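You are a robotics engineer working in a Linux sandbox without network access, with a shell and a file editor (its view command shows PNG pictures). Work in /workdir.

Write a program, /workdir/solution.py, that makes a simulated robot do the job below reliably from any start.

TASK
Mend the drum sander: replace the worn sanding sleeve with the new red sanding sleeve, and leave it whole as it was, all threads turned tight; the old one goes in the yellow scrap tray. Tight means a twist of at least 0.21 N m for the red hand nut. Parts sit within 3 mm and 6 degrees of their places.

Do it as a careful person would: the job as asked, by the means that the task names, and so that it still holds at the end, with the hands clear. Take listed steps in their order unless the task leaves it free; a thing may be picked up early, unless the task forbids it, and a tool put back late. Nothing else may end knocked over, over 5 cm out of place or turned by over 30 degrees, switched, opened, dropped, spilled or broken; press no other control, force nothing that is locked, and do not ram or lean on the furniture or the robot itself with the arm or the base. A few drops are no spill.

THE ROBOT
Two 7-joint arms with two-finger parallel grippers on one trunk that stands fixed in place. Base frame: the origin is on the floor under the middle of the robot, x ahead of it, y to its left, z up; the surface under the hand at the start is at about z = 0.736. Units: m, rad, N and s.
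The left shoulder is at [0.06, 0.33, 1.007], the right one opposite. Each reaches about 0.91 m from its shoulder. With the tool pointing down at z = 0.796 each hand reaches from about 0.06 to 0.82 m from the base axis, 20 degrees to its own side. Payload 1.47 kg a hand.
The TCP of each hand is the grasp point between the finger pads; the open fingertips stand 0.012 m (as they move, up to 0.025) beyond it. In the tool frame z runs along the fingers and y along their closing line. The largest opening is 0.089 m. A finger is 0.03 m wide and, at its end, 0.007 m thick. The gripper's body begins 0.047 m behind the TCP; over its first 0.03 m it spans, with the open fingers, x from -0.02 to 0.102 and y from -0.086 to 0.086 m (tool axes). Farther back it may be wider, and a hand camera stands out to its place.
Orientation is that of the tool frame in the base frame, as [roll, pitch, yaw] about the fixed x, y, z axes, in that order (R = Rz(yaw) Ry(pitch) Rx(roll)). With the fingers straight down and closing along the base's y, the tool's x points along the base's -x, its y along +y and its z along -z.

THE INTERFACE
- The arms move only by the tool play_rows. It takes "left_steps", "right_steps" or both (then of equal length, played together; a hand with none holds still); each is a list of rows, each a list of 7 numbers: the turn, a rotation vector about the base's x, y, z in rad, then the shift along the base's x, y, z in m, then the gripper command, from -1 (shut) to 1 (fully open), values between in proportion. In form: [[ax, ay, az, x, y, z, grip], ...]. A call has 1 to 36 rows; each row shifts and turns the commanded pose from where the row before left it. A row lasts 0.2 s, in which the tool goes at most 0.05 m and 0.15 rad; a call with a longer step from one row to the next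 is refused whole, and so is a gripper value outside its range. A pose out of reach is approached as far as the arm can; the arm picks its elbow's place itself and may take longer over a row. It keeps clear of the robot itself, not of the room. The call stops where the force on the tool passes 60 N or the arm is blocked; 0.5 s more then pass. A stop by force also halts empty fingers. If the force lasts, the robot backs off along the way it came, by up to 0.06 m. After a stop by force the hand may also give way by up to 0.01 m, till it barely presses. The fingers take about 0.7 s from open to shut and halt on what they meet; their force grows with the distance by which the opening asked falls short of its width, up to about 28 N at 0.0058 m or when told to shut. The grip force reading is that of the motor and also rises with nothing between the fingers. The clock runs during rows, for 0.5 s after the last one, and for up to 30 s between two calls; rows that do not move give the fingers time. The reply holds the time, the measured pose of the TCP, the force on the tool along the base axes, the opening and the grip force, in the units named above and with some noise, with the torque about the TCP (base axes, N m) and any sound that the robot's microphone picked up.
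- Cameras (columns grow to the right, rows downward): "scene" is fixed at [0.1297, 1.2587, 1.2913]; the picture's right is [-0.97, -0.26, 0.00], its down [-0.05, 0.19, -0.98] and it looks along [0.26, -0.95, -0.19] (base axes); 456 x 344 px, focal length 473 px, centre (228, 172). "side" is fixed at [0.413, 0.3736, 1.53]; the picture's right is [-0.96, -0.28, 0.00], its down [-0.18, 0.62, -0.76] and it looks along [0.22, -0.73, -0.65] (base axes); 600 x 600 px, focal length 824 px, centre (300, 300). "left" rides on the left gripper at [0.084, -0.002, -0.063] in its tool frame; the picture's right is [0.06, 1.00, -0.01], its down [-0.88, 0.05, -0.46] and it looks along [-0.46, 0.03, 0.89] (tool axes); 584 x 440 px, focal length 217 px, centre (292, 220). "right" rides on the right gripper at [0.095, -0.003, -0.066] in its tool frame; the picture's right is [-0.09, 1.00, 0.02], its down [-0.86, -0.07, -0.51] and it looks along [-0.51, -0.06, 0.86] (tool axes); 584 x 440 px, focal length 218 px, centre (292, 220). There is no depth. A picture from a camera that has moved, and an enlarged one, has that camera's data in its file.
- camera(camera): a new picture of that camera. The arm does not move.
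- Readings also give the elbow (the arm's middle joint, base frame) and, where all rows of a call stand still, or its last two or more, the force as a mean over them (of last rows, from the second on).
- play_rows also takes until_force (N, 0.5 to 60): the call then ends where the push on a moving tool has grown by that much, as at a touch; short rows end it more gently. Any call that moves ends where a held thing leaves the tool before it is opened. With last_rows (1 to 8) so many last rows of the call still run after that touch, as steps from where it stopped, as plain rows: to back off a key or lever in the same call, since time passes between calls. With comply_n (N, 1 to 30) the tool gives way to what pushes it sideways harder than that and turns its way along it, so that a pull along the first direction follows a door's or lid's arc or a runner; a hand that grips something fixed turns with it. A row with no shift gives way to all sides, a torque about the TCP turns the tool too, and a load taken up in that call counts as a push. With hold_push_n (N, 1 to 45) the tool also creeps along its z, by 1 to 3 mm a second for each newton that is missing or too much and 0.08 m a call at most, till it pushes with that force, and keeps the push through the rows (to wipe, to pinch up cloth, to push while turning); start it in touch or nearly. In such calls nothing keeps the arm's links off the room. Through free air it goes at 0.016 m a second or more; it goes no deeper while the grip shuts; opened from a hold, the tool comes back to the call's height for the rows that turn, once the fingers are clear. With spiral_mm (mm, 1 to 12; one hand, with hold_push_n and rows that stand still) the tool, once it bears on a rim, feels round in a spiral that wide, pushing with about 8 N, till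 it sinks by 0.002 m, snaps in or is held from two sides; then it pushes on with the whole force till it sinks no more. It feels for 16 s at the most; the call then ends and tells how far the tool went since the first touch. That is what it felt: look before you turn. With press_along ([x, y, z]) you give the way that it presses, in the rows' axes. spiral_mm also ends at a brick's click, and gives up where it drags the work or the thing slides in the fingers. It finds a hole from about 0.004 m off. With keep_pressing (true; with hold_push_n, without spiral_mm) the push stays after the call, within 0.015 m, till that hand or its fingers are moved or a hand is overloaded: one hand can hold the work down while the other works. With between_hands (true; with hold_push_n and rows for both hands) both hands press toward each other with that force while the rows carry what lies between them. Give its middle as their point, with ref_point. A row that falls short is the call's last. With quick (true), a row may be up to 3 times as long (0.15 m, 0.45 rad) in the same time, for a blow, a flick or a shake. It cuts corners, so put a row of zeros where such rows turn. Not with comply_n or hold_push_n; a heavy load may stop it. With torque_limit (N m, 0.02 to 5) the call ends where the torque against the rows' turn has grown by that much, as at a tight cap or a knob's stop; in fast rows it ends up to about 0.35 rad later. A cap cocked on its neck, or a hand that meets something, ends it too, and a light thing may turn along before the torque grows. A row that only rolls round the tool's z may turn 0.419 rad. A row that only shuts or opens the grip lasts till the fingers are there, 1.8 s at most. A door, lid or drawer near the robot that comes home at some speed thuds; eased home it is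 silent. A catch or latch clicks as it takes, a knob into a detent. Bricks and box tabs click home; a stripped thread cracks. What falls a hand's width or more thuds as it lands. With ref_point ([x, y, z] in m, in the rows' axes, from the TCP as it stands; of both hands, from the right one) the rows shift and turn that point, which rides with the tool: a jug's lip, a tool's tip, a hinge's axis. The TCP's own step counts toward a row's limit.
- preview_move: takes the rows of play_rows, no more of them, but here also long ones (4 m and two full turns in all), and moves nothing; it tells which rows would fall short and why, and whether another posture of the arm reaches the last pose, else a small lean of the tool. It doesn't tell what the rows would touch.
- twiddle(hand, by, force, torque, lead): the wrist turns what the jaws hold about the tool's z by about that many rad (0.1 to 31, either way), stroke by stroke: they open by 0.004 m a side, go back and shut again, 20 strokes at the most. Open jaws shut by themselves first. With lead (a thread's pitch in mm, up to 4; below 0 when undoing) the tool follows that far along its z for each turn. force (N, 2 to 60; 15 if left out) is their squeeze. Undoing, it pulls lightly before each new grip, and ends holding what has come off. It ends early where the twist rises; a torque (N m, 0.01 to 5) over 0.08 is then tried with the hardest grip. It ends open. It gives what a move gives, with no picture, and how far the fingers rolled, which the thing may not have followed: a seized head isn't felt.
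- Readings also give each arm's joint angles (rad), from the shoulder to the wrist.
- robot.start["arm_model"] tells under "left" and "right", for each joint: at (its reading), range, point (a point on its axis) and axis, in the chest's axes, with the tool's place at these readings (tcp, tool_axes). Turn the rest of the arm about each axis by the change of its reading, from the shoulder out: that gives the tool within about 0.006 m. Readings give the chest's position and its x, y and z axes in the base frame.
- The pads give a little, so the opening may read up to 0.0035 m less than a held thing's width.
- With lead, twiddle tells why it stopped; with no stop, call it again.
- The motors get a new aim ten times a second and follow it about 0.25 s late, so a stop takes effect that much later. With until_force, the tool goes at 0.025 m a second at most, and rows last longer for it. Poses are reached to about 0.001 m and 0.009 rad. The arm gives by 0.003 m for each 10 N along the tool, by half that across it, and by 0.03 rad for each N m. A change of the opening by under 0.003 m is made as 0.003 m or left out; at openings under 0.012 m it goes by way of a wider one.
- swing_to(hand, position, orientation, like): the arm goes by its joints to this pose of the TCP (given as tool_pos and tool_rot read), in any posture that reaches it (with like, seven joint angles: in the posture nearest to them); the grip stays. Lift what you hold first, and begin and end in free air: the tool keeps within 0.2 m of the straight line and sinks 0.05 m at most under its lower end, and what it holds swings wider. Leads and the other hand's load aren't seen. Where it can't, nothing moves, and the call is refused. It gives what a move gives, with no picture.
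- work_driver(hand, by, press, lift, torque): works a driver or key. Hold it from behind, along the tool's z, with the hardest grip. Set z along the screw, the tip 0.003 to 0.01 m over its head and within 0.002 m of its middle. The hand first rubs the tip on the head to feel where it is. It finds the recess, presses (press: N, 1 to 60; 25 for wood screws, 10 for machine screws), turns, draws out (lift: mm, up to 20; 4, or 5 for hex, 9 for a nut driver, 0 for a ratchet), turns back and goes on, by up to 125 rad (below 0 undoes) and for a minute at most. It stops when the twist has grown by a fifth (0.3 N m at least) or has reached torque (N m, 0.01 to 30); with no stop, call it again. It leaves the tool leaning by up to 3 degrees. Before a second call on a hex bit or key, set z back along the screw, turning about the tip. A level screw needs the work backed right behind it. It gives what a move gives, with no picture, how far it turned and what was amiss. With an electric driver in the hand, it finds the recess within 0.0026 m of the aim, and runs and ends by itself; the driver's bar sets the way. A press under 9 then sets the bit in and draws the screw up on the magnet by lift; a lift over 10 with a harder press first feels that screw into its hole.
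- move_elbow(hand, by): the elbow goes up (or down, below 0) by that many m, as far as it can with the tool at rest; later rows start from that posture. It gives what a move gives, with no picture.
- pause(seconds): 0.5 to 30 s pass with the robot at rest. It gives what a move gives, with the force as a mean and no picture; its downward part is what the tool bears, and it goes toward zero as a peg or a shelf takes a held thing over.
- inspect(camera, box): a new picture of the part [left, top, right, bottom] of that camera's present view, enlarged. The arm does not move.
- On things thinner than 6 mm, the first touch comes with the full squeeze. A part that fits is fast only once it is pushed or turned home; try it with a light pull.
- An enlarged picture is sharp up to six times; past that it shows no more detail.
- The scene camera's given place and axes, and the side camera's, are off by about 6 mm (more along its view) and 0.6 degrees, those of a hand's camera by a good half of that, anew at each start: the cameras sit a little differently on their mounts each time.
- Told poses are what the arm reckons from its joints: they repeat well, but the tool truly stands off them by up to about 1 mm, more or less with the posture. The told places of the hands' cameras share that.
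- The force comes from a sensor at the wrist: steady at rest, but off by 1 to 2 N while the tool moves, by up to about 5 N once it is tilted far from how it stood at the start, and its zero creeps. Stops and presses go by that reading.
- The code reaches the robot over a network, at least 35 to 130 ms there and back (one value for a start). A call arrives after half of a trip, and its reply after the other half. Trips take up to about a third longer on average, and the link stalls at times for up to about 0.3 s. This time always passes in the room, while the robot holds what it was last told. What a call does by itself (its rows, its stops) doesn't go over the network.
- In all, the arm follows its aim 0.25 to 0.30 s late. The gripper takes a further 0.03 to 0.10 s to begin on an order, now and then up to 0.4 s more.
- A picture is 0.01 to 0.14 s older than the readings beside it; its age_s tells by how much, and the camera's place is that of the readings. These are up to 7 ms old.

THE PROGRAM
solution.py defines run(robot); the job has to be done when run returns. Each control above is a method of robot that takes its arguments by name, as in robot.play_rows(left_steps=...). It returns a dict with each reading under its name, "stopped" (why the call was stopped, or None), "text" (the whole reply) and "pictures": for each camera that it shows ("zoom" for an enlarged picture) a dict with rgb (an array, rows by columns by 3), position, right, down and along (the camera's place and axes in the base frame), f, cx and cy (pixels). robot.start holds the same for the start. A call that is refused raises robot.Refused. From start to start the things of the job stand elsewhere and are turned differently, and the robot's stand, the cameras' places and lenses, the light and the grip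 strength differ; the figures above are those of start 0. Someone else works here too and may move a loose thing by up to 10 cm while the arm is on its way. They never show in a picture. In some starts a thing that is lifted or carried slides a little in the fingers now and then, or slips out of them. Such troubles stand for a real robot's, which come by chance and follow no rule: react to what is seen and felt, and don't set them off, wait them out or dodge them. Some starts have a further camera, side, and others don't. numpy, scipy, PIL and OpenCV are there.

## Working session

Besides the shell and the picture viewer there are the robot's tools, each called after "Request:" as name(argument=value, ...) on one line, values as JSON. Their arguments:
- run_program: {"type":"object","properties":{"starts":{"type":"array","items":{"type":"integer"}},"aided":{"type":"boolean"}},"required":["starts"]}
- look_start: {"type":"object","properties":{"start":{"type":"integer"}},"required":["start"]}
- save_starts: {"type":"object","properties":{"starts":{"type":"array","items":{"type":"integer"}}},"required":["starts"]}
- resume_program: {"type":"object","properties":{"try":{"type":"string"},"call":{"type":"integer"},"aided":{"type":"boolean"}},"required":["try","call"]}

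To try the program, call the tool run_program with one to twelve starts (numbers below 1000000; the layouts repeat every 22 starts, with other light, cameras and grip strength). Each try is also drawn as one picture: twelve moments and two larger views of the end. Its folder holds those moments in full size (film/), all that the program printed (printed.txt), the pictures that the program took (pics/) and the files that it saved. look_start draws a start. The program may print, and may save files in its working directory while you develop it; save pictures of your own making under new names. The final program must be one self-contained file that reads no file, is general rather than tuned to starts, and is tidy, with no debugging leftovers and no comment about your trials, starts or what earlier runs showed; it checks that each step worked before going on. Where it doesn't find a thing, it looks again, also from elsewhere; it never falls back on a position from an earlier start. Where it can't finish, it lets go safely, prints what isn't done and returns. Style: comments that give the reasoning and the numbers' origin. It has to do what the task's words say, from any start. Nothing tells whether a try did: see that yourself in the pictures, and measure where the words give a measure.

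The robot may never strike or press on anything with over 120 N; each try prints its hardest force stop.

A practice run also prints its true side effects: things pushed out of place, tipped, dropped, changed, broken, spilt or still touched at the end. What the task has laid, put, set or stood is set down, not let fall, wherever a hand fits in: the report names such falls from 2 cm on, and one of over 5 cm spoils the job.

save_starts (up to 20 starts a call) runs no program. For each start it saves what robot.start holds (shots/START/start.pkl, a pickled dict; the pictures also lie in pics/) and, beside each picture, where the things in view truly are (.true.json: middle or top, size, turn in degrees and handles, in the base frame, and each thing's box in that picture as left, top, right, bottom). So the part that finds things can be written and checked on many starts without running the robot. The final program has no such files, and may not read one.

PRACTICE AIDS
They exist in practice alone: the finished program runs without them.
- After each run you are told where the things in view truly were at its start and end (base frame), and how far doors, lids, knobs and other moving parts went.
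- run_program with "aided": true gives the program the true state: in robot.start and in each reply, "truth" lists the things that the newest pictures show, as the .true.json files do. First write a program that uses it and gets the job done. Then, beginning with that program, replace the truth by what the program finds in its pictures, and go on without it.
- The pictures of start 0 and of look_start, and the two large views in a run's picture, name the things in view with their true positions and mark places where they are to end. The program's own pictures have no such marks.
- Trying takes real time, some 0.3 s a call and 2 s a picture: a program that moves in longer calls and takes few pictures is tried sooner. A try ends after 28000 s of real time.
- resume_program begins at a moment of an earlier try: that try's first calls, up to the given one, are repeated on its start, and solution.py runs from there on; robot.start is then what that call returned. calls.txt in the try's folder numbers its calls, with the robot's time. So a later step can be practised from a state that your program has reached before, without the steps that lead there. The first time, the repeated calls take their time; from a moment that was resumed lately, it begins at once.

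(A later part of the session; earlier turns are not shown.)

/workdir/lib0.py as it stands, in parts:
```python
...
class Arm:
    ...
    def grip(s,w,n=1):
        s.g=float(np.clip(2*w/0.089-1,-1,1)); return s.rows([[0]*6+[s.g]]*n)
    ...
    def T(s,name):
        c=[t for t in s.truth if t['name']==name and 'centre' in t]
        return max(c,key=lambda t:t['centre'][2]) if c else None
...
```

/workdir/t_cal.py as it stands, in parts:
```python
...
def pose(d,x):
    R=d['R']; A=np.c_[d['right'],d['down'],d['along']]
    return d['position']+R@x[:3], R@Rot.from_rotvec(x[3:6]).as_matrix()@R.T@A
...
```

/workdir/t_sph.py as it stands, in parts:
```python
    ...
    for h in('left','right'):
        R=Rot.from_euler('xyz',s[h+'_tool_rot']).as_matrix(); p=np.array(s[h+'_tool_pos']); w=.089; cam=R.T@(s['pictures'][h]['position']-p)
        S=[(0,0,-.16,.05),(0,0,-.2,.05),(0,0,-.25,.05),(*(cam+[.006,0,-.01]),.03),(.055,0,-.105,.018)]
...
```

View /workdir/pics/mont.png

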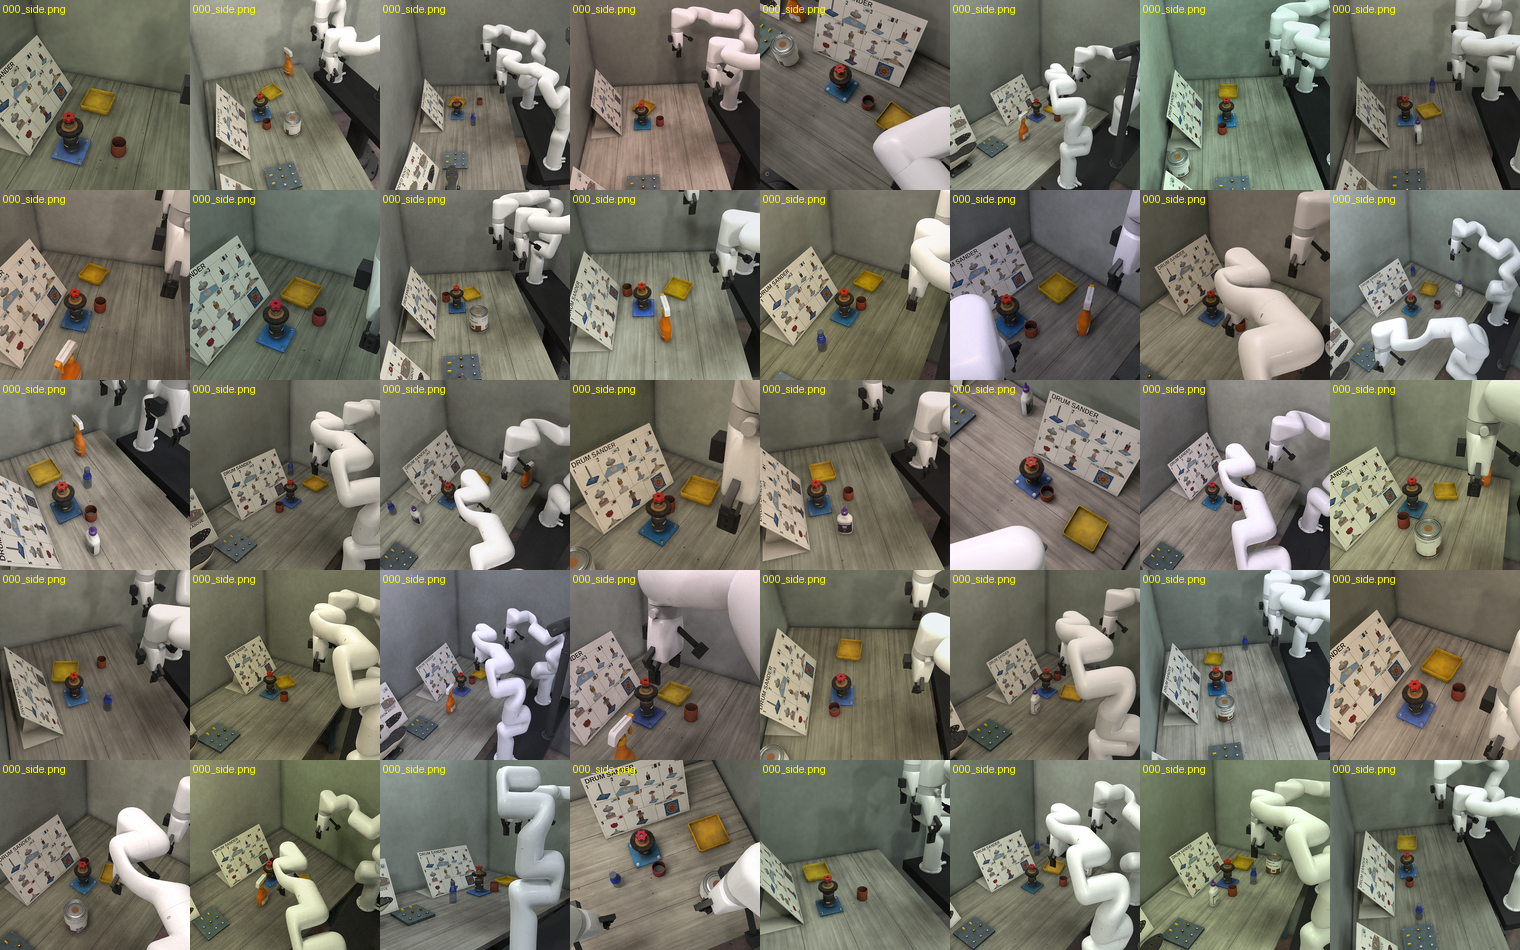

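```bash
mkdir -p /workdir/src && cd /workdir && cat > src/a_head.py <<'E'
"""Replace the worn sleeve of the drum sander.

The right arm does the work and its camera does the looking.  It surveys the
bench, undoes the hand nut, parks the parts that sit over the sleeve, stands
the worn sleeve in the scrap tray, slides the new one on, rebuilds the stack
and tightens the nut.  Each part is looked for just before it is taken,
measured in the fingers before it is fitted, and checked on its seat.

Units are m, rad and N unless a name or comment says otherwise.
"""
from collections import namedtuple

import cv2
import numpy as np
from scipy import ndimage, optimize
from scipy.spatial.transform import Rotation

MM = 0.001
DEG = np.pi / 180
UP = np.array([0.0, 0.0, 1.0])
UPRIGHT = np.eye(3)


class Trouble(Exception):
    """A step did not work."""


class Dropped(Trouble):
    """The held part has left the fingers."""


# ------------------------------------------------------------------ geometry

def turn(vector):
    return Rotation.from_rotvec(vector).as_matrix()


def turn_between(start, end):
    return Rotation.from_matrix(end @ start.T).as_rotvec()


def length(vectors):
    return np.linalg.norm(vectors, axis=-1)


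def unit(vectors):
    return vectors / (length(vectors)[..., None] + 1e-12)


class Pose(namedtuple("Pose", "pos rot")):
    """A frame: its origin and its axes (columns) in the base frame."""

    def to_base(self, points):
        return np.asarray(points) @ self.rot.T + self.pos

    def to_own(self, points):
        return (np.asarray(points) - self.pos) @ self.rot

    def shifted(self, shift):
        return Pose(self.pos + shift, self.rot)

    def turned(self, vector, pivot):
        rot = turn(vector)
        return Pose(pivot + rot @ (self.pos - pivot), rot @ self.rot)

    def carried(self, before, after):
        """This frame after the frame it rides on went from before to after."""
        return Pose(after.to_base(before.to_own(self.pos)),
                    after.rot @ before.rot.T @ self.rot)


def line(start, end, step=0.04, angle=0.14):
    """Poses after start up to end; the defaults fit the limits of a row."""
    shift, vector = end.pos - start.pos, turn_between(start.rot, end.rot)
    count = int(max(length(shift) / step, length(vector) / angle)) + 1
    return [Pose(start.pos + shift * k, turn(vector * k) @ start.rot)
            for k in np.arange(1, count + 1) / count]


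def attitude(heading, lean=0.0):
    """Tool axes with the camera toward heading and the closing line level.

    The hand leans away from the camera's side, so the camera comes on top.
    """
    down = np.diag([1.0, -1.0, -1.0])
    return turn(heading * UP) @ turn([0, -lean, 0]) @ down


# --------------------------------------------------------------- the gripper

WIDEST = 0.089
FINGER_HALF_WIDTH = 0.015


def fingertip(opening):
    """How far the tips stand beyond the TCP.

    The fingers ride on 55 mm links, which gives the 12 mm (open) to 25 mm
    (shut) of the data sheet.
    """
    across = 0.0355 - (WIDEST - opening) / 2
    return np.sqrt(0.055 ** 2 - across ** 2) - 0.030


def fingers_hide(points, eye, opening):
    """Which points (tool frame) a finger, its link or the palm hides."""
    half, tip = opening / 2, fingertip(opening)
    boxes = [((-0.016, half + 0.0007, -0.030), (0.016, half + 0.012, tip + MM)),
             ((-0.020, half + 0.003, -0.050), (0.020, half + 0.030, tip - 0.028)),
             ((-0.022, 0.0, -0.090), (0.022, 0.090, -0.044))]
    hidden = np.zeros(len(points), bool)
    for mirror in ([1, 1, 1], [1, -1, 1]):
        origin, ray = eye * mirror, (points - eye) * mirror + 1e-9
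        for low, high in boxes:
            one, other = (low - origin) / ray, (high - origin) / ray
            enter = np.minimum(one, other).max(axis=1)
            leave = np.maximum(one, other).min(axis=1)
            hidden |= (enter < leave) & (enter < 1) & (leave > 0)
    return hidden


E
cat > src/b_parts.py <<'E'
# ----------------------------------------------------------------- the parts

# A ring of a turned part, in mm: outer and bore radius, lower and upper face
# over the part's foot, middle, and whether its edges show sharply.
Ring = namedtuple("Ring", "radius bore foot top x y sharp", defaults=(0, 0, True))

# Sizes were measured in enlarged pictures and with the fingers.  They hold at
# scale 1; the scale of the sander at hand is measured on it.
NUT = [Ring(13.0, 6.2, 0, 7.0, sharp=False), Ring(17.3, 6.2, 7.0, 22.5)] + [
    Ring(5.9, 0, 7.0, 22.5, 16.5 * np.cos(k * 60 * DEG), 16.5 * np.sin(k * 60 * DEG))
    for k in range(6)]
WASHER = [Ring(17.3, 8.5, 0, 5.1)]
WHEEL = [Ring(18.35, 8.5, 19.5, 34.6), Ring(28.5, 8.5, 1, 19.5),
         Ring(50.0, 8.5, 0, 19.0, sharp=False)]
SPACER = [Ring(13.7, 8.5, 0, 20.5)]
FLANGE = [Ring(29.55, 8.5, 0, 8.1)]
SLEEVE = [Ring(27.95, 26.0, 0, 60.2)]
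DRUM = [Ring(25.15, 0, 0, 61.1)]


class Part:
    """A turned part: its shape, and the pose of the middle of its foot."""

    def __init__(self, name, rings, colour=None, scale=1.0, pose=None):
        self.name, self.rings, self.colour = name, rings, colour
        self.scale, self.pose = scale, pose

    def at(self, pose, scale=None):
        """The same part, supposed elsewhere."""
        return Part(self.name, self.rings, self.colour, scale or self.scale, pose)

    @property
    def mm(self):
        return self.scale * MM

    @property
    def height(self):
        return max(ring.top for ring in self.rings) * self.mm

    @property
    def radius(self):
        return max(ring.radius + np.hypot(ring.x, ring.y) for ring in self.rings) * self.mm

    @property
    def axis(self):
        return self.pose.rot[:, 2]

    @property
    def middle(self):
        return self.pose.pos + self.axis * self.height / 2

    @property
    def tilt(self):
        return np.arccos(np.clip(self.axis[2], -1, 1))

    def _cuts(self, starts, ends):
        """Which lines (own frame, mm) run through the part's material."""
        ray = ends - starts + 1e-9
        flat = ray[:, :2]
        cut = np.zeros(len(starts), bool)
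        for ring in self.rings:
            off = starts[:, :2] - [ring.x, ring.y]
            faces = ([[ring.foot], [ring.top]] - starts[:, 2]) / ray[:, 2]
            enter, leave = np.clip(np.sort(faces, axis=0), 0, 1)
            nearest = np.clip(-(off * flat).sum(1) / (flat ** 2).sum(1), enter, leave)
            near, first, last = (length(off + flat * k[:, None]) for k in (nearest, enter, leave))
            cut |= (leave > enter) & (near < ring.radius) & (np.maximum(first, last) > ring.bore)
        return cut

    def hides(self, points, eye):
        return self._cuts(self.pose.to_own(points) / self.mm, self.pose.to_own(eye) / self.mm)

    def edges(self, eye, spacing=1.5):
        """Points (own frame, mm) and tangents of the edges seen from eye."""
        eye = self.pose.to_own(eye) / self.mm
        points, tangents, outward = [], [], []

        def add(ring, radius, angles, heights, side, face):
            angles, heights = np.broadcast_arrays(angles, heights)
            radial = np.c_[np.cos(angles), np.sin(angles), 0 * angles]
            points.append(radius * radial + [ring.x, ring.y, 0] + np.outer(heights, UP))
            tangents.append(np.cross(UP, radial) if face else UP + 0 * radial)
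            outward.append(side * radial + face * UP)

        for ring in self.rings:
            if not ring.sharp:
                continue
            for radius, side in ((ring.radius, 1), (ring.bore, -1)):
                angles = np.linspace(0, 2 * np.pi, int(2 * np.pi * radius / spacing), False)
                add(ring, radius, angles, ring.top, side, 1)
                add(ring, radius, angles, ring.foot, side, -1)
            off = eye[:2] - [ring.x, ring.y]
            if length(off) > 1.5 * ring.radius:
                heights = np.arange(ring.foot + spacing, ring.top, spacing)
                for way in (1, -1):
                    graze = np.arctan2(off[1], off[0]) + way * np.arccos(ring.radius / length(off))
                    add(ring, ring.radius, graze, heights, 1, 0)
        points, tangents, outward = map(np.vstack, (points, tangents, outward))
        beside = points + 0.2 * outward
        buried = self._cuts(beside, points + 0.2 * outward * [1, 1, -1])
        shown = ~self._cuts(beside, eye) & ~buried
        return points[shown], tangents[shown]


E
cat > src/c_vision.py <<'E'
# -------------------------------------------------------------------- vision

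class View:
    """A picture of the hand camera, with the hand as it then stood."""

    def __init__(self, picture, tool, opening):
        self.rgb, self.focal = picture["rgb"], picture["f"]
        self.centre = np.array([picture["cx"], picture["cy"]]) - 0.5
        self.size = np.array(self.rgb.shape[1::-1])
        self.told = Pose(np.array(picture["position"]),
                         np.c_[picture["right"], picture["down"], picture["along"]])
        self.camera, self.tool, self.opening = self.told, tool, opening
        self.white = np.ones(3)
        self._fields = {}

    def calibrate(self, error):
        """Allow for the camera's shift and turn on its bracket (tool axes)."""
        self.camera = Pose(self.told.pos + self.tool.rot @ error[:3],
                           turn(self.tool.rot @ error[3:]) @ self.told.rot)

    def project(self, points):
        own = self.camera.to_own(points)
        return self.centre + self.focal * own[..., :2] / np.maximum(own[..., 2:], MM)

    def rays(self, pixels):
        own = np.c_[(pixels - self.centre) / self.focal, np.ones(len(pixels))]
        return unit(own) @ self.camera.rot.T

    def pixel_size(self, point):
        return max(self.camera.to_own(point)[2], 0.02) / self.focal

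    def sees(self, points, others=()):
        pixels = self.project(points)
        seen = np.all((pixels > 2) & (pixels < self.size - 3), axis=1)
        seen &= ~fingers_hide(self.tool.to_own(points), self.tool.to_own(self.camera.pos),
                              self.opening)
        for other in others:
            seen &= ~other.hides(points, self.camera.pos)
        return seen

    def sample(self, image, pixels):
        column, row = np.moveaxis(np.clip(np.rint(pixels), 0, self.size - 1).astype(int), -1, 0)
        return image[row, column]

    def edge_field(self, blur):
        """Edge strength, and the same squashed to 0..1, as complex pictures.

        The squared gradient of each colour is summed, so that the phase is
        twice the edge's direction whichever side is brighter.  Logarithms
        make an edge in the hand's shadow count as much as one in the light.
        """
        if blur not in self._fields:
            image = cv2.GaussianBlur(np.log(self.rgb.astype(np.float32) + 15), (0, 0), blur)
            slope = np.gradient(image, axis=1) + 1j * np.gradient(image, axis=0)
            field, energy = (slope ** 2).sum(axis=2), (abs(slope) ** 2).sum(axis=2)
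            self._fields[blur] = field, field / (energy + 3 * np.median(energy))
        return self._fields[blur]

    def outline(self, part, others=(), spacing=1.5):
        """The part's visible edge points (own frame, mm), their places in
        the base frame and their normals in the picture (complex)."""
        own, tangents = part.edges(self.camera.pos, spacing)
        points = part.pose.to_base(own * part.mm)
        along = unit(self.project(part.pose.to_base((own + 0.1 * tangents) * part.mm))
                     - self.project(points))
        seen = self.sees(points, others)
        return own[seen], points[seen], (along[:, 1] - 1j * along[:, 0])[seen]

    def blur_for(self, part, size):
        """The blur in pixels that is about so large at the part."""
        return max(0.8, round(2 * size / self.pixel_size(part.middle)) / 2)

    def match(self, part, shifts=((0, 0, 0),), others=(), spacing=1.5):
        """How well the part's edges, at each shift, run along the picture's:
        1 if all do, about 0 by chance."""
        _, points, normals = self.outline(part, others, spacing)
        field = self.edge_field(self.blur_for(part, 0.5 * MM))[1]
        found = self.sample(field, self.project(points + np.asarray(shifts)[:, None]))
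        # Less than 10 cm of edge in sight is too little to be sure of a part.
        return (found * np.conj(normals) ** 2).real.sum(axis=1) / max(len(points), 100 / spacing)

    def nearest_edges(self, part, points, normals, reach):
        """Pixels along each normal to the strongest edge, and its weight."""
        blur = self.blur_for(part, 0.2 * MM)
        reach = max(2.0, reach / self.pixel_size(part.middle))
        steps = np.linspace(-reach, reach, 41)
        spots = (self.project(points) @ [1, 1j])[:, None] + normals[:, None] * steps
        strength, sureness = (
            (ndimage.map_coordinates(field, [spots.imag, spots.real], order=1)
             * np.conj(normals[:, None]) ** 2).real for field in self.edge_field(blur))
        strength = np.sqrt(np.maximum(strength, 0))
        peak = strength == ndimage.maximum_filter1d(strength, 5, axis=1)
        peak[:, [0, -1]] = False
        best = (peak * np.sqrt(strength) * (1 - 0.6 * (steps / reach) ** 2)).argmax(axis=1)
        rows = np.arange(len(points))
        return steps[best], np.maximum(sureness[rows, best], 0) * peak[rows, best]


def fit(part, views, slack, others=()):
    """Lay the part's edges on those of the pictures.

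    slack tells how far off the guess may be: shift and turn along the base
    axes, then scale.  Returns the fitted part and its match.
    """
    slack = np.asarray(slack, float)

    def changed(amounts):
        change = amounts * slack
        return part.at(part.pose.turned(change[3:6], part.middle).shifted(change[:3]),
                       part.scale + change[6])

    amounts = np.zeros(7)
    for reach in np.array([2.5, 2.0, 1.5, 1.2, 1.0, 0.8, 0.8]) * MM:
        matrix, vector = np.eye(7), -amounts
        now = changed(amounts)
        nudged = [changed(amounts + 0.01 * step) for step in np.eye(7)]
        for view in views:
            own, points, normals = view.outline(now, others)
            if len(own) < 10:
                continue
            offsets, weights = view.nearest_edges(now, points, normals, reach)
            moves = [view.project(other.pose.to_base(own * other.mm)) - view.project(points)
                     for other in nudged]
            slopes = (np.array(moves) @ [1, 1j] * np.conj(normals)).real / 0.01
            noise = max(0.5, 0.4 * reach / view.pixel_size(now.middle))
            weights = weights / (noise ** 2 + offsets ** 2)
            matrix = matrix + (slopes * weights) @ slopes.T
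            vector = vector + slopes @ (weights * offsets)
        amounts = amounts + np.linalg.solve(matrix, vector)
    fitted = changed(amounts)
    return fitted, np.mean([view.match(fitted, others=others)[0] for view in views])


def grid(reach, step, axes=((1, 0, 0), (0, 1, 0))):
    """Shifts that fill a square spanned by two axes."""
    ticks = np.arange(-int(reach / step), int(reach / step) + 1) * step
    return np.stack(np.meshgrid(ticks, ticks), axis=-1).reshape(-1, 2) @ np.asarray(axes, float)


def ray_gaps(one, other, pixels, other_pixels):
    """By how much matched rays miss each other, and their two lengths."""
    rays, other_rays = one.rays(pixels), other.rays(other_pixels)
    normal = np.cross(rays, other_rays)
    size = length(normal) + 1e-9
    base = other.camera.pos - one.camera.pos
    ranges = [(np.cross(base, r) * normal).sum(1) / size ** 2 for r in (other_rays, rays)]
    return normal @ base / size, np.array(ranges)


def bracket_error(views):
    """The camera's true shift and turn on its bracket.

    Its told place is some 3 mm off, more than the fits allow.  With the true
    place, the rays to one feature from any two poses of the hand meet.
    """
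    sift = cv2.SIFT_create(1500, contrastThreshold=0.02, enable_precise_upscale=True)
    features, pairs = [], []
    for view in views:
        view.calibrate(np.zeros(6))
        keys, words = sift.detectAndCompute(cv2.cvtColor(view.rgb, cv2.COLOR_RGB2GRAY), None)
        if len(keys) < 10:
            continue
        pixels = np.array([key.pt for key in keys])
        for other, other_pixels, other_words in features:
            matches = np.array([(best.queryIdx, best.trainIdx) for best, second
                                in cv2.BFMatcher().knnMatch(words, other_words, k=2)
                                if best.distance < 0.75 * second.distance], int).reshape(-1, 2)
            here, there = pixels[matches[:, 0]], other_pixels[matches[:, 1]]
            gaps, ranges = ray_gaps(view, other, here, there)
            # Features that keep their pixel are on the fingers.
            good = ((abs(gaps) < 0.015) & (ranges.min(axis=0) > 0.15) & (ranges.max(axis=0) < 0.7)
                    & (length(here - there) > 3))
            if good.sum() > 3:
                pairs.append(((view, other, here[good], there[good]),
                              length(ranges.T[good]) / view.focal))
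        features.append((view, pixels, words))
    if len(pairs) < len(views):
        raise Trouble("the pictures show too little to calibrate the camera")

    def misses(error):
        for view in views:
            view.calibrate(error)
        return np.concatenate([ray_gaps(*pair)[0] / pixel for pair, pixel in pairs])

    error = np.zeros(6)
    for loss, pixels in (("soft_l1", 0.5), ("cauchy", 0.3)):
        error = optimize.least_squares(misses, error, loss=loss, f_scale=pixels, x_scale=0.003).x
    return error


E
cat > t_fit.py <<'E'
import json,glob,pickle,time
exec(''.join(open(f).read() for f in sorted(glob.glob('src/[abc]_*.py'))))
np.set_printoptions(precision=2,suppress=True,linewidth=200)
s=pickle.load(open('shots/0/start.pkl','rb')); tool0=Pose(np.array(s['right_tool_pos']),Rotation.from_euler('xyz',s['right_tool_rot']).as_matrix()); cam0=View(s['pictures']['right'],tool0,.089).told
def load(f,w=.089):
    d=json.load(open(f[:-4]+'.json')); d['rgb']=cv2.imread(f)[...,::-1].copy(); v=View(d,None,w); v.tool=tool0.carried(cam0,v.told); return v
def draw(v,parts,others=(),k=1):
    im=cv2.resize(v.rgb[...,::-1],None,fx=k,fy=k); im=(255*(im/255)**.6).astype(np.uint8)
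    for p in parts:
        for u in v.project(v.outline(p,others)[1]): cv2.circle(im,tuple(int(x*16) for x in (u+.5)*k-.5),16,(0,255,0),-1,cv2.LINE_AA,4)
    return im
def mont(ims,cols):
    ims=ims+[0*ims[0]]*(-len(ims)%cols); cv2.imwrite('pics/mont.png',np.vstack([np.hstack(ims[i:i+cols]) for i in range(0,len(ims),cols)]))
if __name__=='__main__':
  D='runs/008_start0/pics/'
  V=[load(f) for f in sorted(glob.glob(D+'*_right.png'))]; t=time.time(); err=bracket_error(V); print(err*1000,time.time()-t)
  ims=[]
  for n,rings,w,held in [('056',NUT,.06,0),('077',WASHER,.05,0),('098',WHEEL,.05,0),('119',SPACER,.042,0),('140',FLANGE,.071,0),('162',SLEEVE,.068,0),('048',NUT,.039,1),('069',WASHER,.0337,1),('090',WHEEL,.0357,1),('111',SPACER,.0269,1),('133',FLANGE,.057,1),('155',SLEEVE,.0524,1)]:
    v=load(D+n+'_zoom.png',w); v.calibrate(err); t=time.time()
    p=Part('x',rings,None,.973,Pose(np.r_[v.tool.pos[:2],.736+(.004 if n=='162' else 0)],UPRIGHT))
    if held: p.pose=Pose(v.tool.to_base([0,0,.02])-UP*p.height*.5,UPRIGHT); G=grid(.022,.001,[np.cross(v.tool.rot[:,1],UP),UP])
    else: G=grid(.025,.001)
    best=(-1,)
    for a in (np.arange(0,60,10) if rings is NUT else [0]):
        q=p.at(Pose(p.pose.pos,turn(UP*a*DEG))); sc=v.match(q,G)
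        if sc.max()>best[0]: best=(sc.max(),q.at(q.pose.shifted(G[sc.argmax()])),sc[length(G-G[sc.argmax()])>.006].max())
    q,m=fit(best[1],[v],[.005]*3+[.1*held]*2+[.2*(rings is NUT),0])
    print(n,'coarse %.2f 2nd %.2f fit %.2f'%(best[0],best[2],m),'pos',q.pose.pos*1000,'tool',v.tool.to_own(q.pose.pos)*1000,'tilt',q.axis[:2]/DEG,'%.1fs'%(time.time()-t)); ims.append(draw(v,[q])[:,72:512])
  mont(ims,4)
E
python3 t_fit.py
```

```text
[ 4.32  2.5  -2.84  1.89 -2.77  1.3 ] 1.9884817600250244
056 coarse 0.74 2nd 0.21 fit 0.79 pos [499.06 -80.4  733.89] tool [-0.57  0.39 57.7 ] tilt [0. 0.] 0.3s
077 coarse 0.77 2nd 0.27 fit 0.81 pos [498.44   0.46 735.58] tool [ 0.16 -0.6  56.74] tilt [0. 0.] 0.1s
098 coarse 0.80 2nd 0.19 fit 0.83 pos [399.64 -80.68 735.81] tool [-0.22 -0.11 77.25] tilt [0. 0.] 0.1s
119 coarse 0.90 2nd 0.24 fit 0.92 pos [418.34  28.48 734.14] tool [-1.11 -0.22 66.61] tilt [0. 0.] 0.1s
140 coarse 0.85 2nd 0.27 fit 0.87 pos [ 559.22 -329.7   733.44] tool [-36.96  -0.56  47.3 ] tilt [0. 0.] 0.1s
162 coarse 0.87 2nd 0.41 fit 0.93 pos [ 650.44 -458.86  738.93] tool [-67.48  -0.47  66.24] tilt [0. 0.] 0.1s
048 coarse 0.60 2nd 0.48 fit 0.62 pos [ 679.1  -186.47  936.79] tool [-2.02 -0.2  27.25] tilt [3.2  1.66] 0.2s
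069 coarse 0.66 2nd 0.56 fit 0.63 pos [ 673.47 -187.19  922.36] tool [-2.4  -0.01 28.72] tilt [ 1.06 -0.52] 0.1s
090 coarse 0.71 2nd 0.44 fit 0.76 pos [ 677.78 -186.33  924.84] tool [ 0.77  0.26 45.88] tilt [-0.69  0.03] 0.1s
111 coarse 0.71 2nd 0.62 fit 0.72 pos [ 674.86 -187.32  922.6 ] tool [-1.23 -0.15 35.89] tilt [-0.07 -0.5 ] 0.1s
133 coarse 0.89 2nd 0.54 fit 0.91 pos [ 676.16 -185.45  922.93] tool [-17.92  -0.02  24.3 ] tilt [0.65 0.02] 0.1s
155 coarse 0.83 2nd 0.57 fit 0.92 pos [ 676.3  -186.5   925.56] tool [-44.37  -0.23  47.37] tilt [ 0.15 -0.03] 0.1s
```

View /workdir/pics/mont.png

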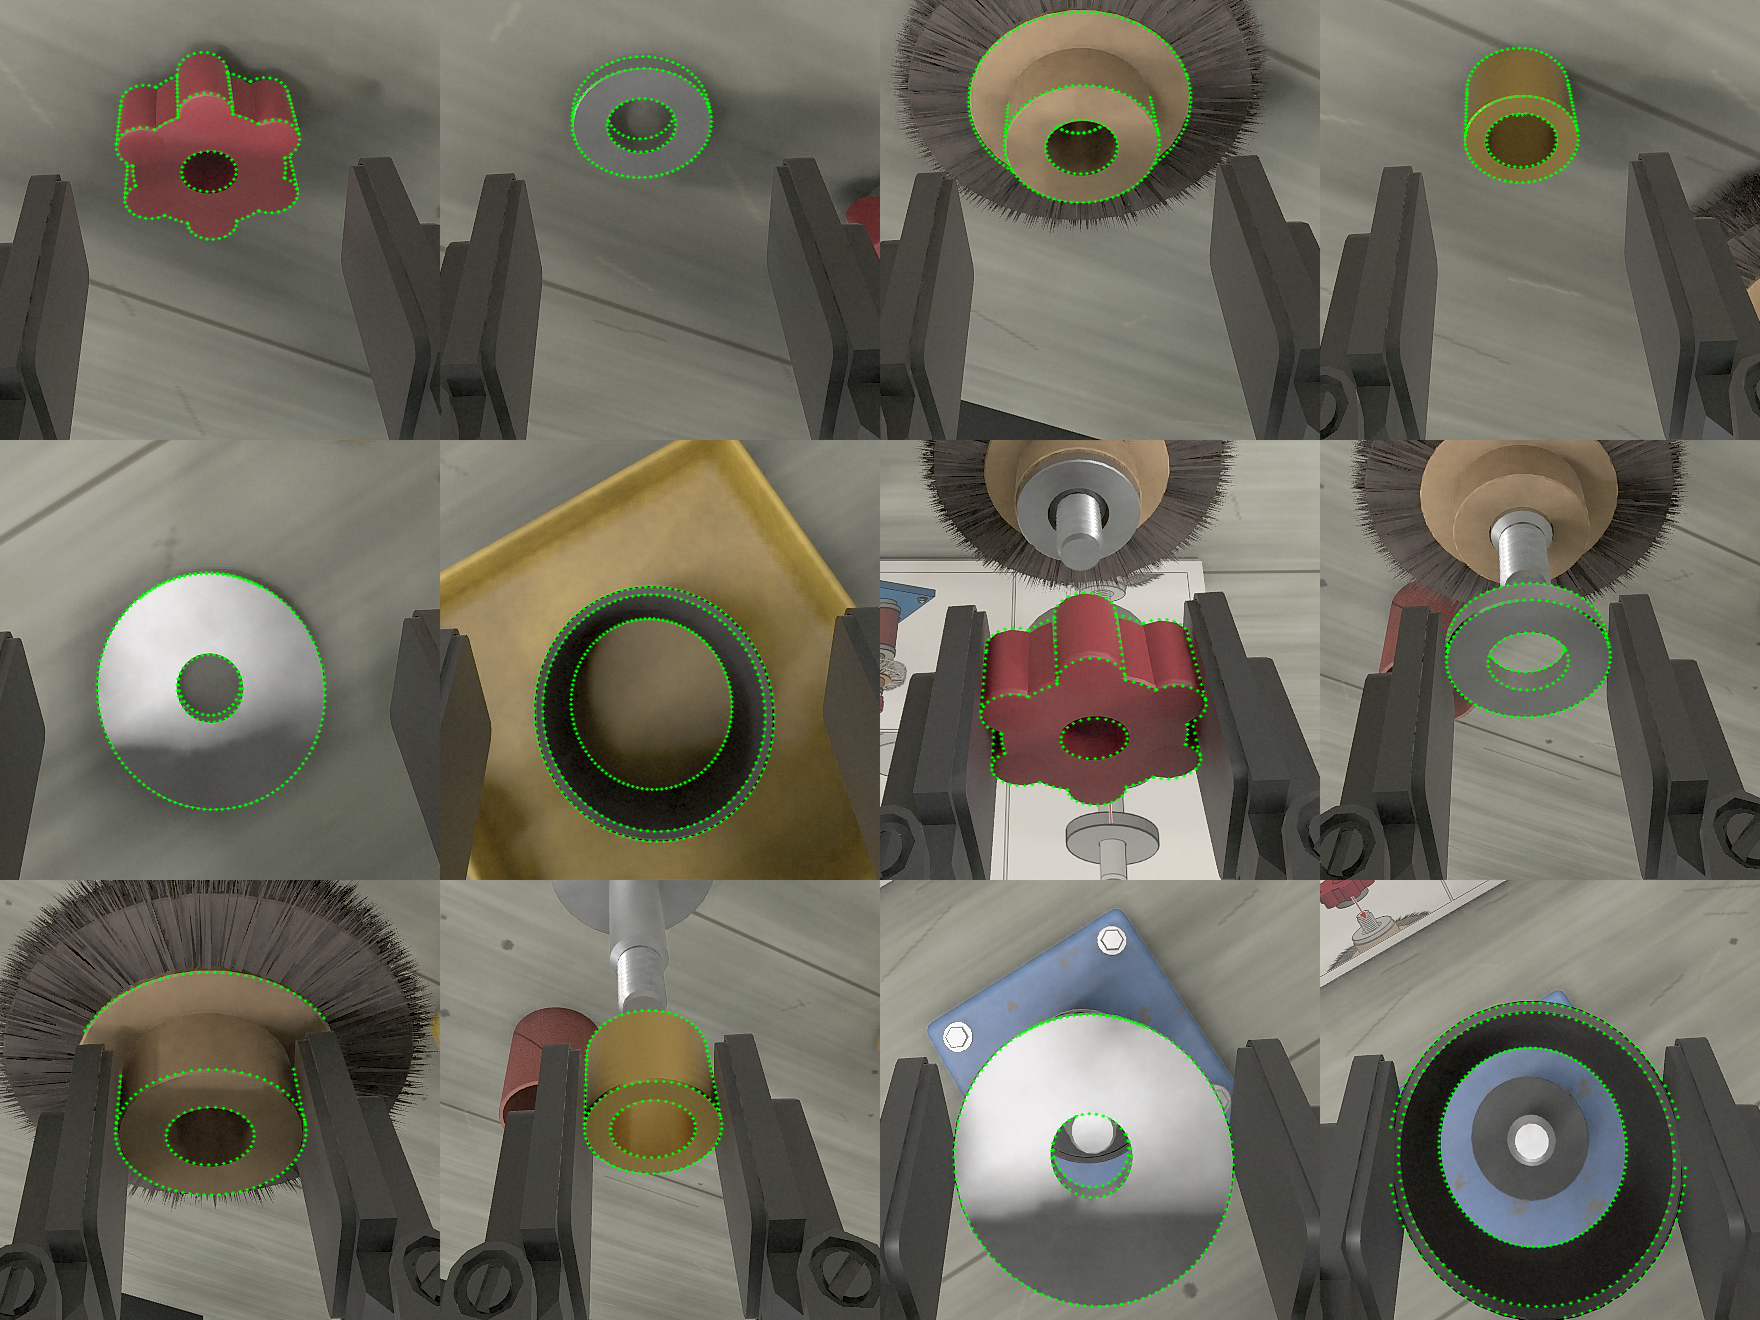

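```bash
cd /workdir
python3 - <<'E'
s=open('src/c_vision.py').read()
s=s.replace('''class View:
''','''# Hue and half its spread in degrees, then least and most saturation, after
# balancing on the grey table.
COLOURS = {"red": (0, 19, 0.38, 1), "yellow": (48, 15, 0.5, 1), "blue": (220, 35, 0.35, 1),
           "brown": (33, 20, 0.3, 1), "grey": (0, 180, 0, 0.3)}


class View:
''')
s=s.replace('''    def edge_field(self, blur):''','''    def is_colour(self, colour, points):
        if colour not in self._fields:
            image = cv2.GaussianBlur((self.rgb / self.white + 3).astype(np.float32), (0, 0), 0.8)
            hue, saturation, _ = cv2.split(cv2.cvtColor(image, cv2.COLOR_RGB2HSV))
            middle, spread, least, most = COLOURS[colour]
            self._fields[colour] = ((abs((hue - middle + 180) % 360 - 180) <= spread)
                                    & (saturation >= least) & (saturation <= most))
        return self.sample(self._fields[colour], self.project(points))

    def edge_field(self, blur):''')
s+='''def colour_share(views, colour, points, least_views=1, others=()):
    """For each point, the share of the views that show the colour there;
    NaN where too few views see the point."""
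    flat = points.reshape(-1, 3)
    seen = np.array([view.sees(flat, others) for view in views])
    hits = (seen & [view.is_colour(colour, flat) for view in views]).sum(axis=0)
    count = seen.sum(axis=0)
    return (hits / np.where(count >= least_views, count, np.nan)).reshape(points.shape[:-1])


def disc_mean(image, radius):
    """The mean over a disc (radius in cells) round each cell."""
    ticks = np.arange(-int(radius), int(radius) + 1)
    disc = np.hypot(*np.meshgrid(ticks, ticks)) <= radius
    return cv2.filter2D(np.nan_to_num(image.astype(float)), -1, disc / disc.sum())


def stereo_points(one, other):
    """Surface points from two views that look down from the same height."""
    base = other.camera.pos - one.camera.pos
    across = unit(np.cross(-UP, base))
    axes = np.c_[unit(base), across, np.cross(unit(base), across)]
    focal, size, centre = 210, (640, 660), (380, 330)
    lens = np.array([[focal, 0, centre[0]], [0, focal, centre[1]], [0, 0, 1]])
    images, valid = [], []
    for view in (one, other):
        own = np.array([[view.focal, 0, view.centre[0]], [0, view.focal, view.centre[1]], [0, 0, 1]])
        warp = lens @ axes.T @ view.camera.rot @ np.linalg.inv(own)
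        image = cv2.GaussianBlur(view.rgb * (120 / np.median(view.rgb)), (0, 0), 0.6)
        images.append(cv2.warpPerspective(image.clip(0, 255).astype(np.uint8), warp, size))
        pixels = np.indices(view.size).T.reshape(-1, 2)
        seen = view.sees(view.camera.pos + view.rays(pixels)).reshape(view.size[::-1])
        seen = cv2.warpPerspective(seen.astype(np.uint8), warp, size)
        valid.append(cv2.erode(seen, np.ones((9, 9))))
    matcher = cv2.StereoSGBM_create(0, 112, 5, P1=600, P2=2400, disp12MaxDiff=1, preFilterCap=31,
                                    uniquenessRatio=10, speckleWindowSize=60, speckleRange=1,
                                    mode=cv2.STEREO_SGBM_MODE_HH)
    disparity = matcher.compute(*images).astype(np.float32) / 16
    row, column = np.indices(disparity.shape, np.float32)

    def matched(image):
        return cv2.remap(image, column - disparity, row, cv2.INTER_LINEAR)

    def smooth(image):
        return cv2.GaussianBlur(image, (0, 0), 3)

    # The matcher also fills in plain faces by guess: keep only the pixels
    # whose texture truly agrees.
    left, right = (grey - smooth(grey) for grey in (images[0].mean(2), matched(images[1]).mean(2)))
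    agreement = smooth(left * right) / np.sqrt((smooth(left ** 2) + 0.3) * (smooth(right ** 2) + 0.3))
    good = (disparity > 3) & (valid[0] & matched(valid[1]) > 0) & (agreement > 0.6)
    rays = np.c_[column[good] - centre[0], row[good] - centre[1], np.full(good.sum(), focal)]
    return one.camera.pos + (rays * (length(base) / disparity[good])[:, None]) @ axes.T


'''
open('src/c_vision.py','w').write(s)
E
cat > src/d_bench.py <<'E'
# ----------------------------------------------------------------- the bench

class Bench:
    """The table's height, and how high things stand on each cell of it."""

    CELL = 0.01
    CORNER = np.array([-0.2, -1.0])
    SHAPE = (140, 160)
    TALLEST = 30  # cells; what no ray has passed is taken to be this high

    def __init__(self, pairs):
        clouds = [stereo_points(*pair) for pair in pairs]
        levels = np.concatenate([cloud[cloud[:, 0] > 0.35, 2] for cloud in clouds])
        counts, bins = np.histogram(levels, np.arange(0.6, 0.9, 0.004))
        if counts.max() < 5000:
            raise Trouble("the table is not in sight")
        self.table = np.median(levels[abs(levels - bins[counts.argmax()] - 0.002) < 0.008])

        hits = [self._count(cloud) for cloud in clouds]
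        agreed = sum(ndimage.maximum_filter(hit, 3) >= 3 for hit in hits) >= 2
        solid = agreed & (sum(hits) >= 5)
        # Plain faces give no points, so free room is proved instead: the air
        # is clear wherever the camera has looked through it at a surface.
        passes = 0
        for (view, _), cloud in zip(pairs, clouds):
            sure = ndimage.map_coordinates(solid, self._cells(cloud).T, order=0)
            cloud = cloud[sure | (abs(cloud[:, 2] - self.table) < 0.008)][::2]
            for share in np.arange(0, 0.65, 0.012):
                passes = passes + self._count(cloud + share * (view.camera.pos - cloud))
        layers = np.arange(self.TALLEST + 1)
        carved = ndimage.median_filter(np.where(passes >= 3, layers, self.TALLEST).min(axis=2), 3)
        self.heights = np.maximum(carved, (solid * layers).max(axis=2))

        flat = ndimage.binary_opening(ndimage.binary_closing(solid[..., 0]), iterations=2)
        labels, _ = ndimage.label(flat)
        top = np.argwhere(labels == np.bincount(labels[flat]).argmax())
        self.top = self._hull(top)
        self.heights[~self.top] = (solid * layers).max(axis=2)[~self.top]
        # Walls may stand along the table's back and right end.  Toward the
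        # robot the room is open; the slant allows for a table turned by 12 deg.
        room = self._hull(np.vstack([top, top + [-70, 15], top + [-12, 60]]))
        self.heights[~room] = 3 * self.TALLEST
        views = [view for pair in pairs for view in pair]
        self.coloured = colour_share(views, "grey", self.points(0.0)) < 0.4
        self._distance = None

    def _cells(self, points):
        return (points - np.r_[self.CORNER, self.table]) / self.CELL

    def _count(self, points):
        shape = self.SHAPE + (self.TALLEST + 1,)
        cells = np.rint(self._cells(points)).astype(int)
        cells = cells[np.all((cells >= 0) & (cells < shape), axis=1)]
        return np.bincount(np.ravel_multi_index(cells.T, shape),
                           minlength=np.prod(shape)).reshape(shape)

    def _hull(self, cells):
        corners = cv2.convexHull(cells[:, ::-1].astype(np.int32))
        return cv2.fillConvexPoly(np.zeros(self.SHAPE, np.uint8), corners, 1) > 0

    def points(self, height, split=1):
        """The cells, each split so many times, at a height over the table."""
        cells = np.moveaxis(np.indices(np.multiply(self.SHAPE, split)), 0, -1)
        return np.insert(self.CORNER + cells * self.CELL / split, 2, self.table + height, axis=-1)

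    def forget(self, middle, radius):
        """Take a thing out of the map that is kept track of by itself."""
        inside = length(self.points(0.0)[..., :2] - middle[:2]) < radius
        self.heights[inside] = 0
        self.coloured[inside] = False
        self._distance = None

    def bare_radius(self):
        """For each cell, how far bare table reaches round it."""
        bare = self.top & (self.heights <= 1) & ~self.coloured
        return ndimage.distance_transform_edt(bare) * self.CELL

    def distance(self, points):
        """From each point to the nearest thing that stands on the table."""
        if self._distance is None:
            heights = np.where(self.heights > 1, self.heights, -1)
            air = np.arange(3 * self.TALLEST) > heights[..., None]
            self._distance = (ndimage.distance_transform_edt(air) - 0.5) * self.CELL
        return ndimage.map_coordinates(self._distance, np.moveaxis(self._cells(points), -1, 0),
                                       order=1, mode="nearest")


E
cat > t_bench.py <<'E'
import json,glob,pickle,time
exec(''.join(open(f).read() for f in sorted(glob.glob('src/[abcd]_*.py'))))
np.set_printoptions(precision=3,suppress=True,linewidth=200)
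def show(b,T={}):
    im=np.zeros(b.SHAPE+(3,),np.uint8); im[b.top]=(0,60,0); im[b.bare_radius()>0]=(0,120,0); m=b.heights>1; im[m]=cv2.applyColorMap((b.heights.clip(0,30)*8).astype(np.uint8),cv2.COLORMAP_JET)[m]; im[b.heights>30]=90
    im=cv2.resize(im,None,fx=3,fy=3,interpolation=0)
    for n,t in T.items():
        if any(k in n for k in('bottle','tin','red h','red s','tray')):
            c=b._cells(np.array(t['centre'])); cv2.circle(im,(int(c[1]*3+1),int(c[0]*3+1)),int(t['size'][0]*150),(255,255,255),1)
            i,j=int(c[0]),int(c[1]); print('  ',n[:9],round(t['foot_top_z'][1]-b.table,3),b.heights[i-4:i+5,j-4:j+5].max(initial=0),end='')
    print(); return im[60:390][::-1,::-1].copy()
if __name__=='__main__':
  ims=[]
  for s in (1,16,35,38,7,8):
    A=pickle.load(open(f'runs/010_start{s}/data.pkl','rb')); D=[d for d in A if d['kind']!='zoom']; V=[View(d,Pose(d['p'],d['R']),.089) for d in D]
    e=bracket_error(V); white=np.median(np.vstack([v.rgb[:200].reshape(-1,3) for v in V]),0); white/=white.mean()
    for v in V: v.calibrate(e); v.white=white
    t=time.time(); b=Bench([(V[i],V[i+1])[::k] for i,k in ((2,-1),(4,1),(6,-1))]); T={t['name']:t for d in D for t in d['truth'] if 'centre' in t}
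    print(s,b.table,T['red sanding sleeve']['foot_top_z'][0],white,time.time()-t); ims.append(show(b,T))
    for n,col in(('red hand nut','red'),('red sanding sleeve','red'),('yellow scrap tray','yellow')):
        c=np.array(T[n]['centre'])+grid(.015 if col=='red' else .04,.003); px=np.vstack([v.sample(v.rgb,v.project(c))[v.sees(c)] for v in V[:8]])/white+3
        h=cv2.cvtColor(px[None].astype(np.float32),cv2.COLOR_RGB2HSV)[0]; h[:,0]=(h[:,0]+180)%360-180; print('     ',n,np.percentile(h,[25,50,75],axis=0).T.ravel().round(2))
  cv2.imwrite('pics/mont.png',np.vstack([np.hstack(ims[:3]),np.hstack(ims[3:])]))
E
python3 t_bench.py
```

```text
1 0.7341312179974342 0.736 [1.019 1.099 0.882] 2.3951187133789062
   red sandi 0.061 6   red hand  0.185 18   yellow sc 0.032 3   water bot 0.128 13   glue bott 0.177 17
      red hand nut [  3.59   5.3    6.8    0.58   0.66   0.73 121.78 168.19 182.64]
      red sanding sleeve [-19.71  11.81  18.92   0.04   0.25   0.57  47.17  64.52  78.59]
      yellow scrap tray [ 45.69  46.52  47.13   0.61   0.67   0.71 153.19 164.97 173.8 ]
16 0.7340203443840259 0.736 [1.017 0.992 0.992] 2.5361971855163574
   red sandi 0.06 7   red hand  0.178 18   wood stai 0.12 30   water bot 0.129 13   yellow sc 0.033 3   glue bott 0.177 18
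      red hand nut [  7.19   8.27   9.58   0.58   0.66   0.75 107.28 159.41 171.22]
      red sanding sleeve [-57.94  10.7   15.65   0.03   0.08   0.63  53.42  61.48  73.58]
      yellow scrap tray [ 48.35  49.06  49.82   0.62   0.68   0.72 150.56 158.43 166.3 ]
35 0.7332082680309403 0.732 [1.056 1.039 0.904] 2.2920405864715576
   red sandi 0.056 6   red hand  0.175 18   glue bott 0.173 17   water bot 0.125 12   yellow sc 0.027 2   wood stai 0.116 13
      red hand nut [ -6.25  -4.76  -3.11   0.57   0.63   0.68 110.92 157.31 165.83]
      red sanding sleeve [-94.04  -7.07   6.78   0.03   0.06   0.43  46.55  64.53  75.89]
      yellow scrap tray [ 43.32  44.19  44.96   0.63   0.68   0.71 142.16 150.68 157.31]
38 0.7369857454108901 0.736 [1.092 1.015 0.892] 2.342914581298828
   red sandi 0.057 6   red hand  0.175 18   small spr 0.224 30   water bot 0.126 13   yellow sc 0.03 2   glue bott 0.174 17
      red hand nut [ -1.46   0.08   2.07   0.52   0.58   0.67 114.46 165.96 176.94]
      red sanding sleeve [-96.99   5.48  11.04   0.02   0.06   0.58  57.01  64.34  74.87]
      yellow scrap tray [ 44.14  44.8   45.55   0.59   0.64   0.68 162.3  170.54 177.86]
7 0.7338462506842764 0.733 [1.062 1.052 0.885] 2.4705445766448975
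   red sandi 0.056 6   red hand  0.173 18   water bot 0.126 14   yellow sc 0.027 3   glue bott 0.174 17
      red hand nut [ -2.77  -1.33   1.91   0.53   0.6    0.66  76.41 136.65 145.12]
      red sanding sleeve [-10.32   6.51  11.67   0.06   0.39   0.55  30.29  43.47  56.65]
      yellow scrap tray [ 44.82  45.45  46.     0.55   0.58   0.64 125.35 134.76 141.35]
8 0.7363666543450273 0.736 [1.092 0.983 0.925] 2.540302038192749
   red sandi 0.056 6   red hand  0.171 17   yellow sc 0.03 3   small spr 0.225 23   glue bott 0.175 16
      red hand nut [ -0.34   0.5    1.87   0.54   0.6    0.66 111.09 172.47 182.54]
      red sanding sleeve [-9.29 11.03 15.53  0.02  0.11  0.63 37.59 58.93 68.04]
      yellow scrap tray [ 43.44  44.17  44.78   0.62   0.66   0.71 153.23 165.14 177.05]
```

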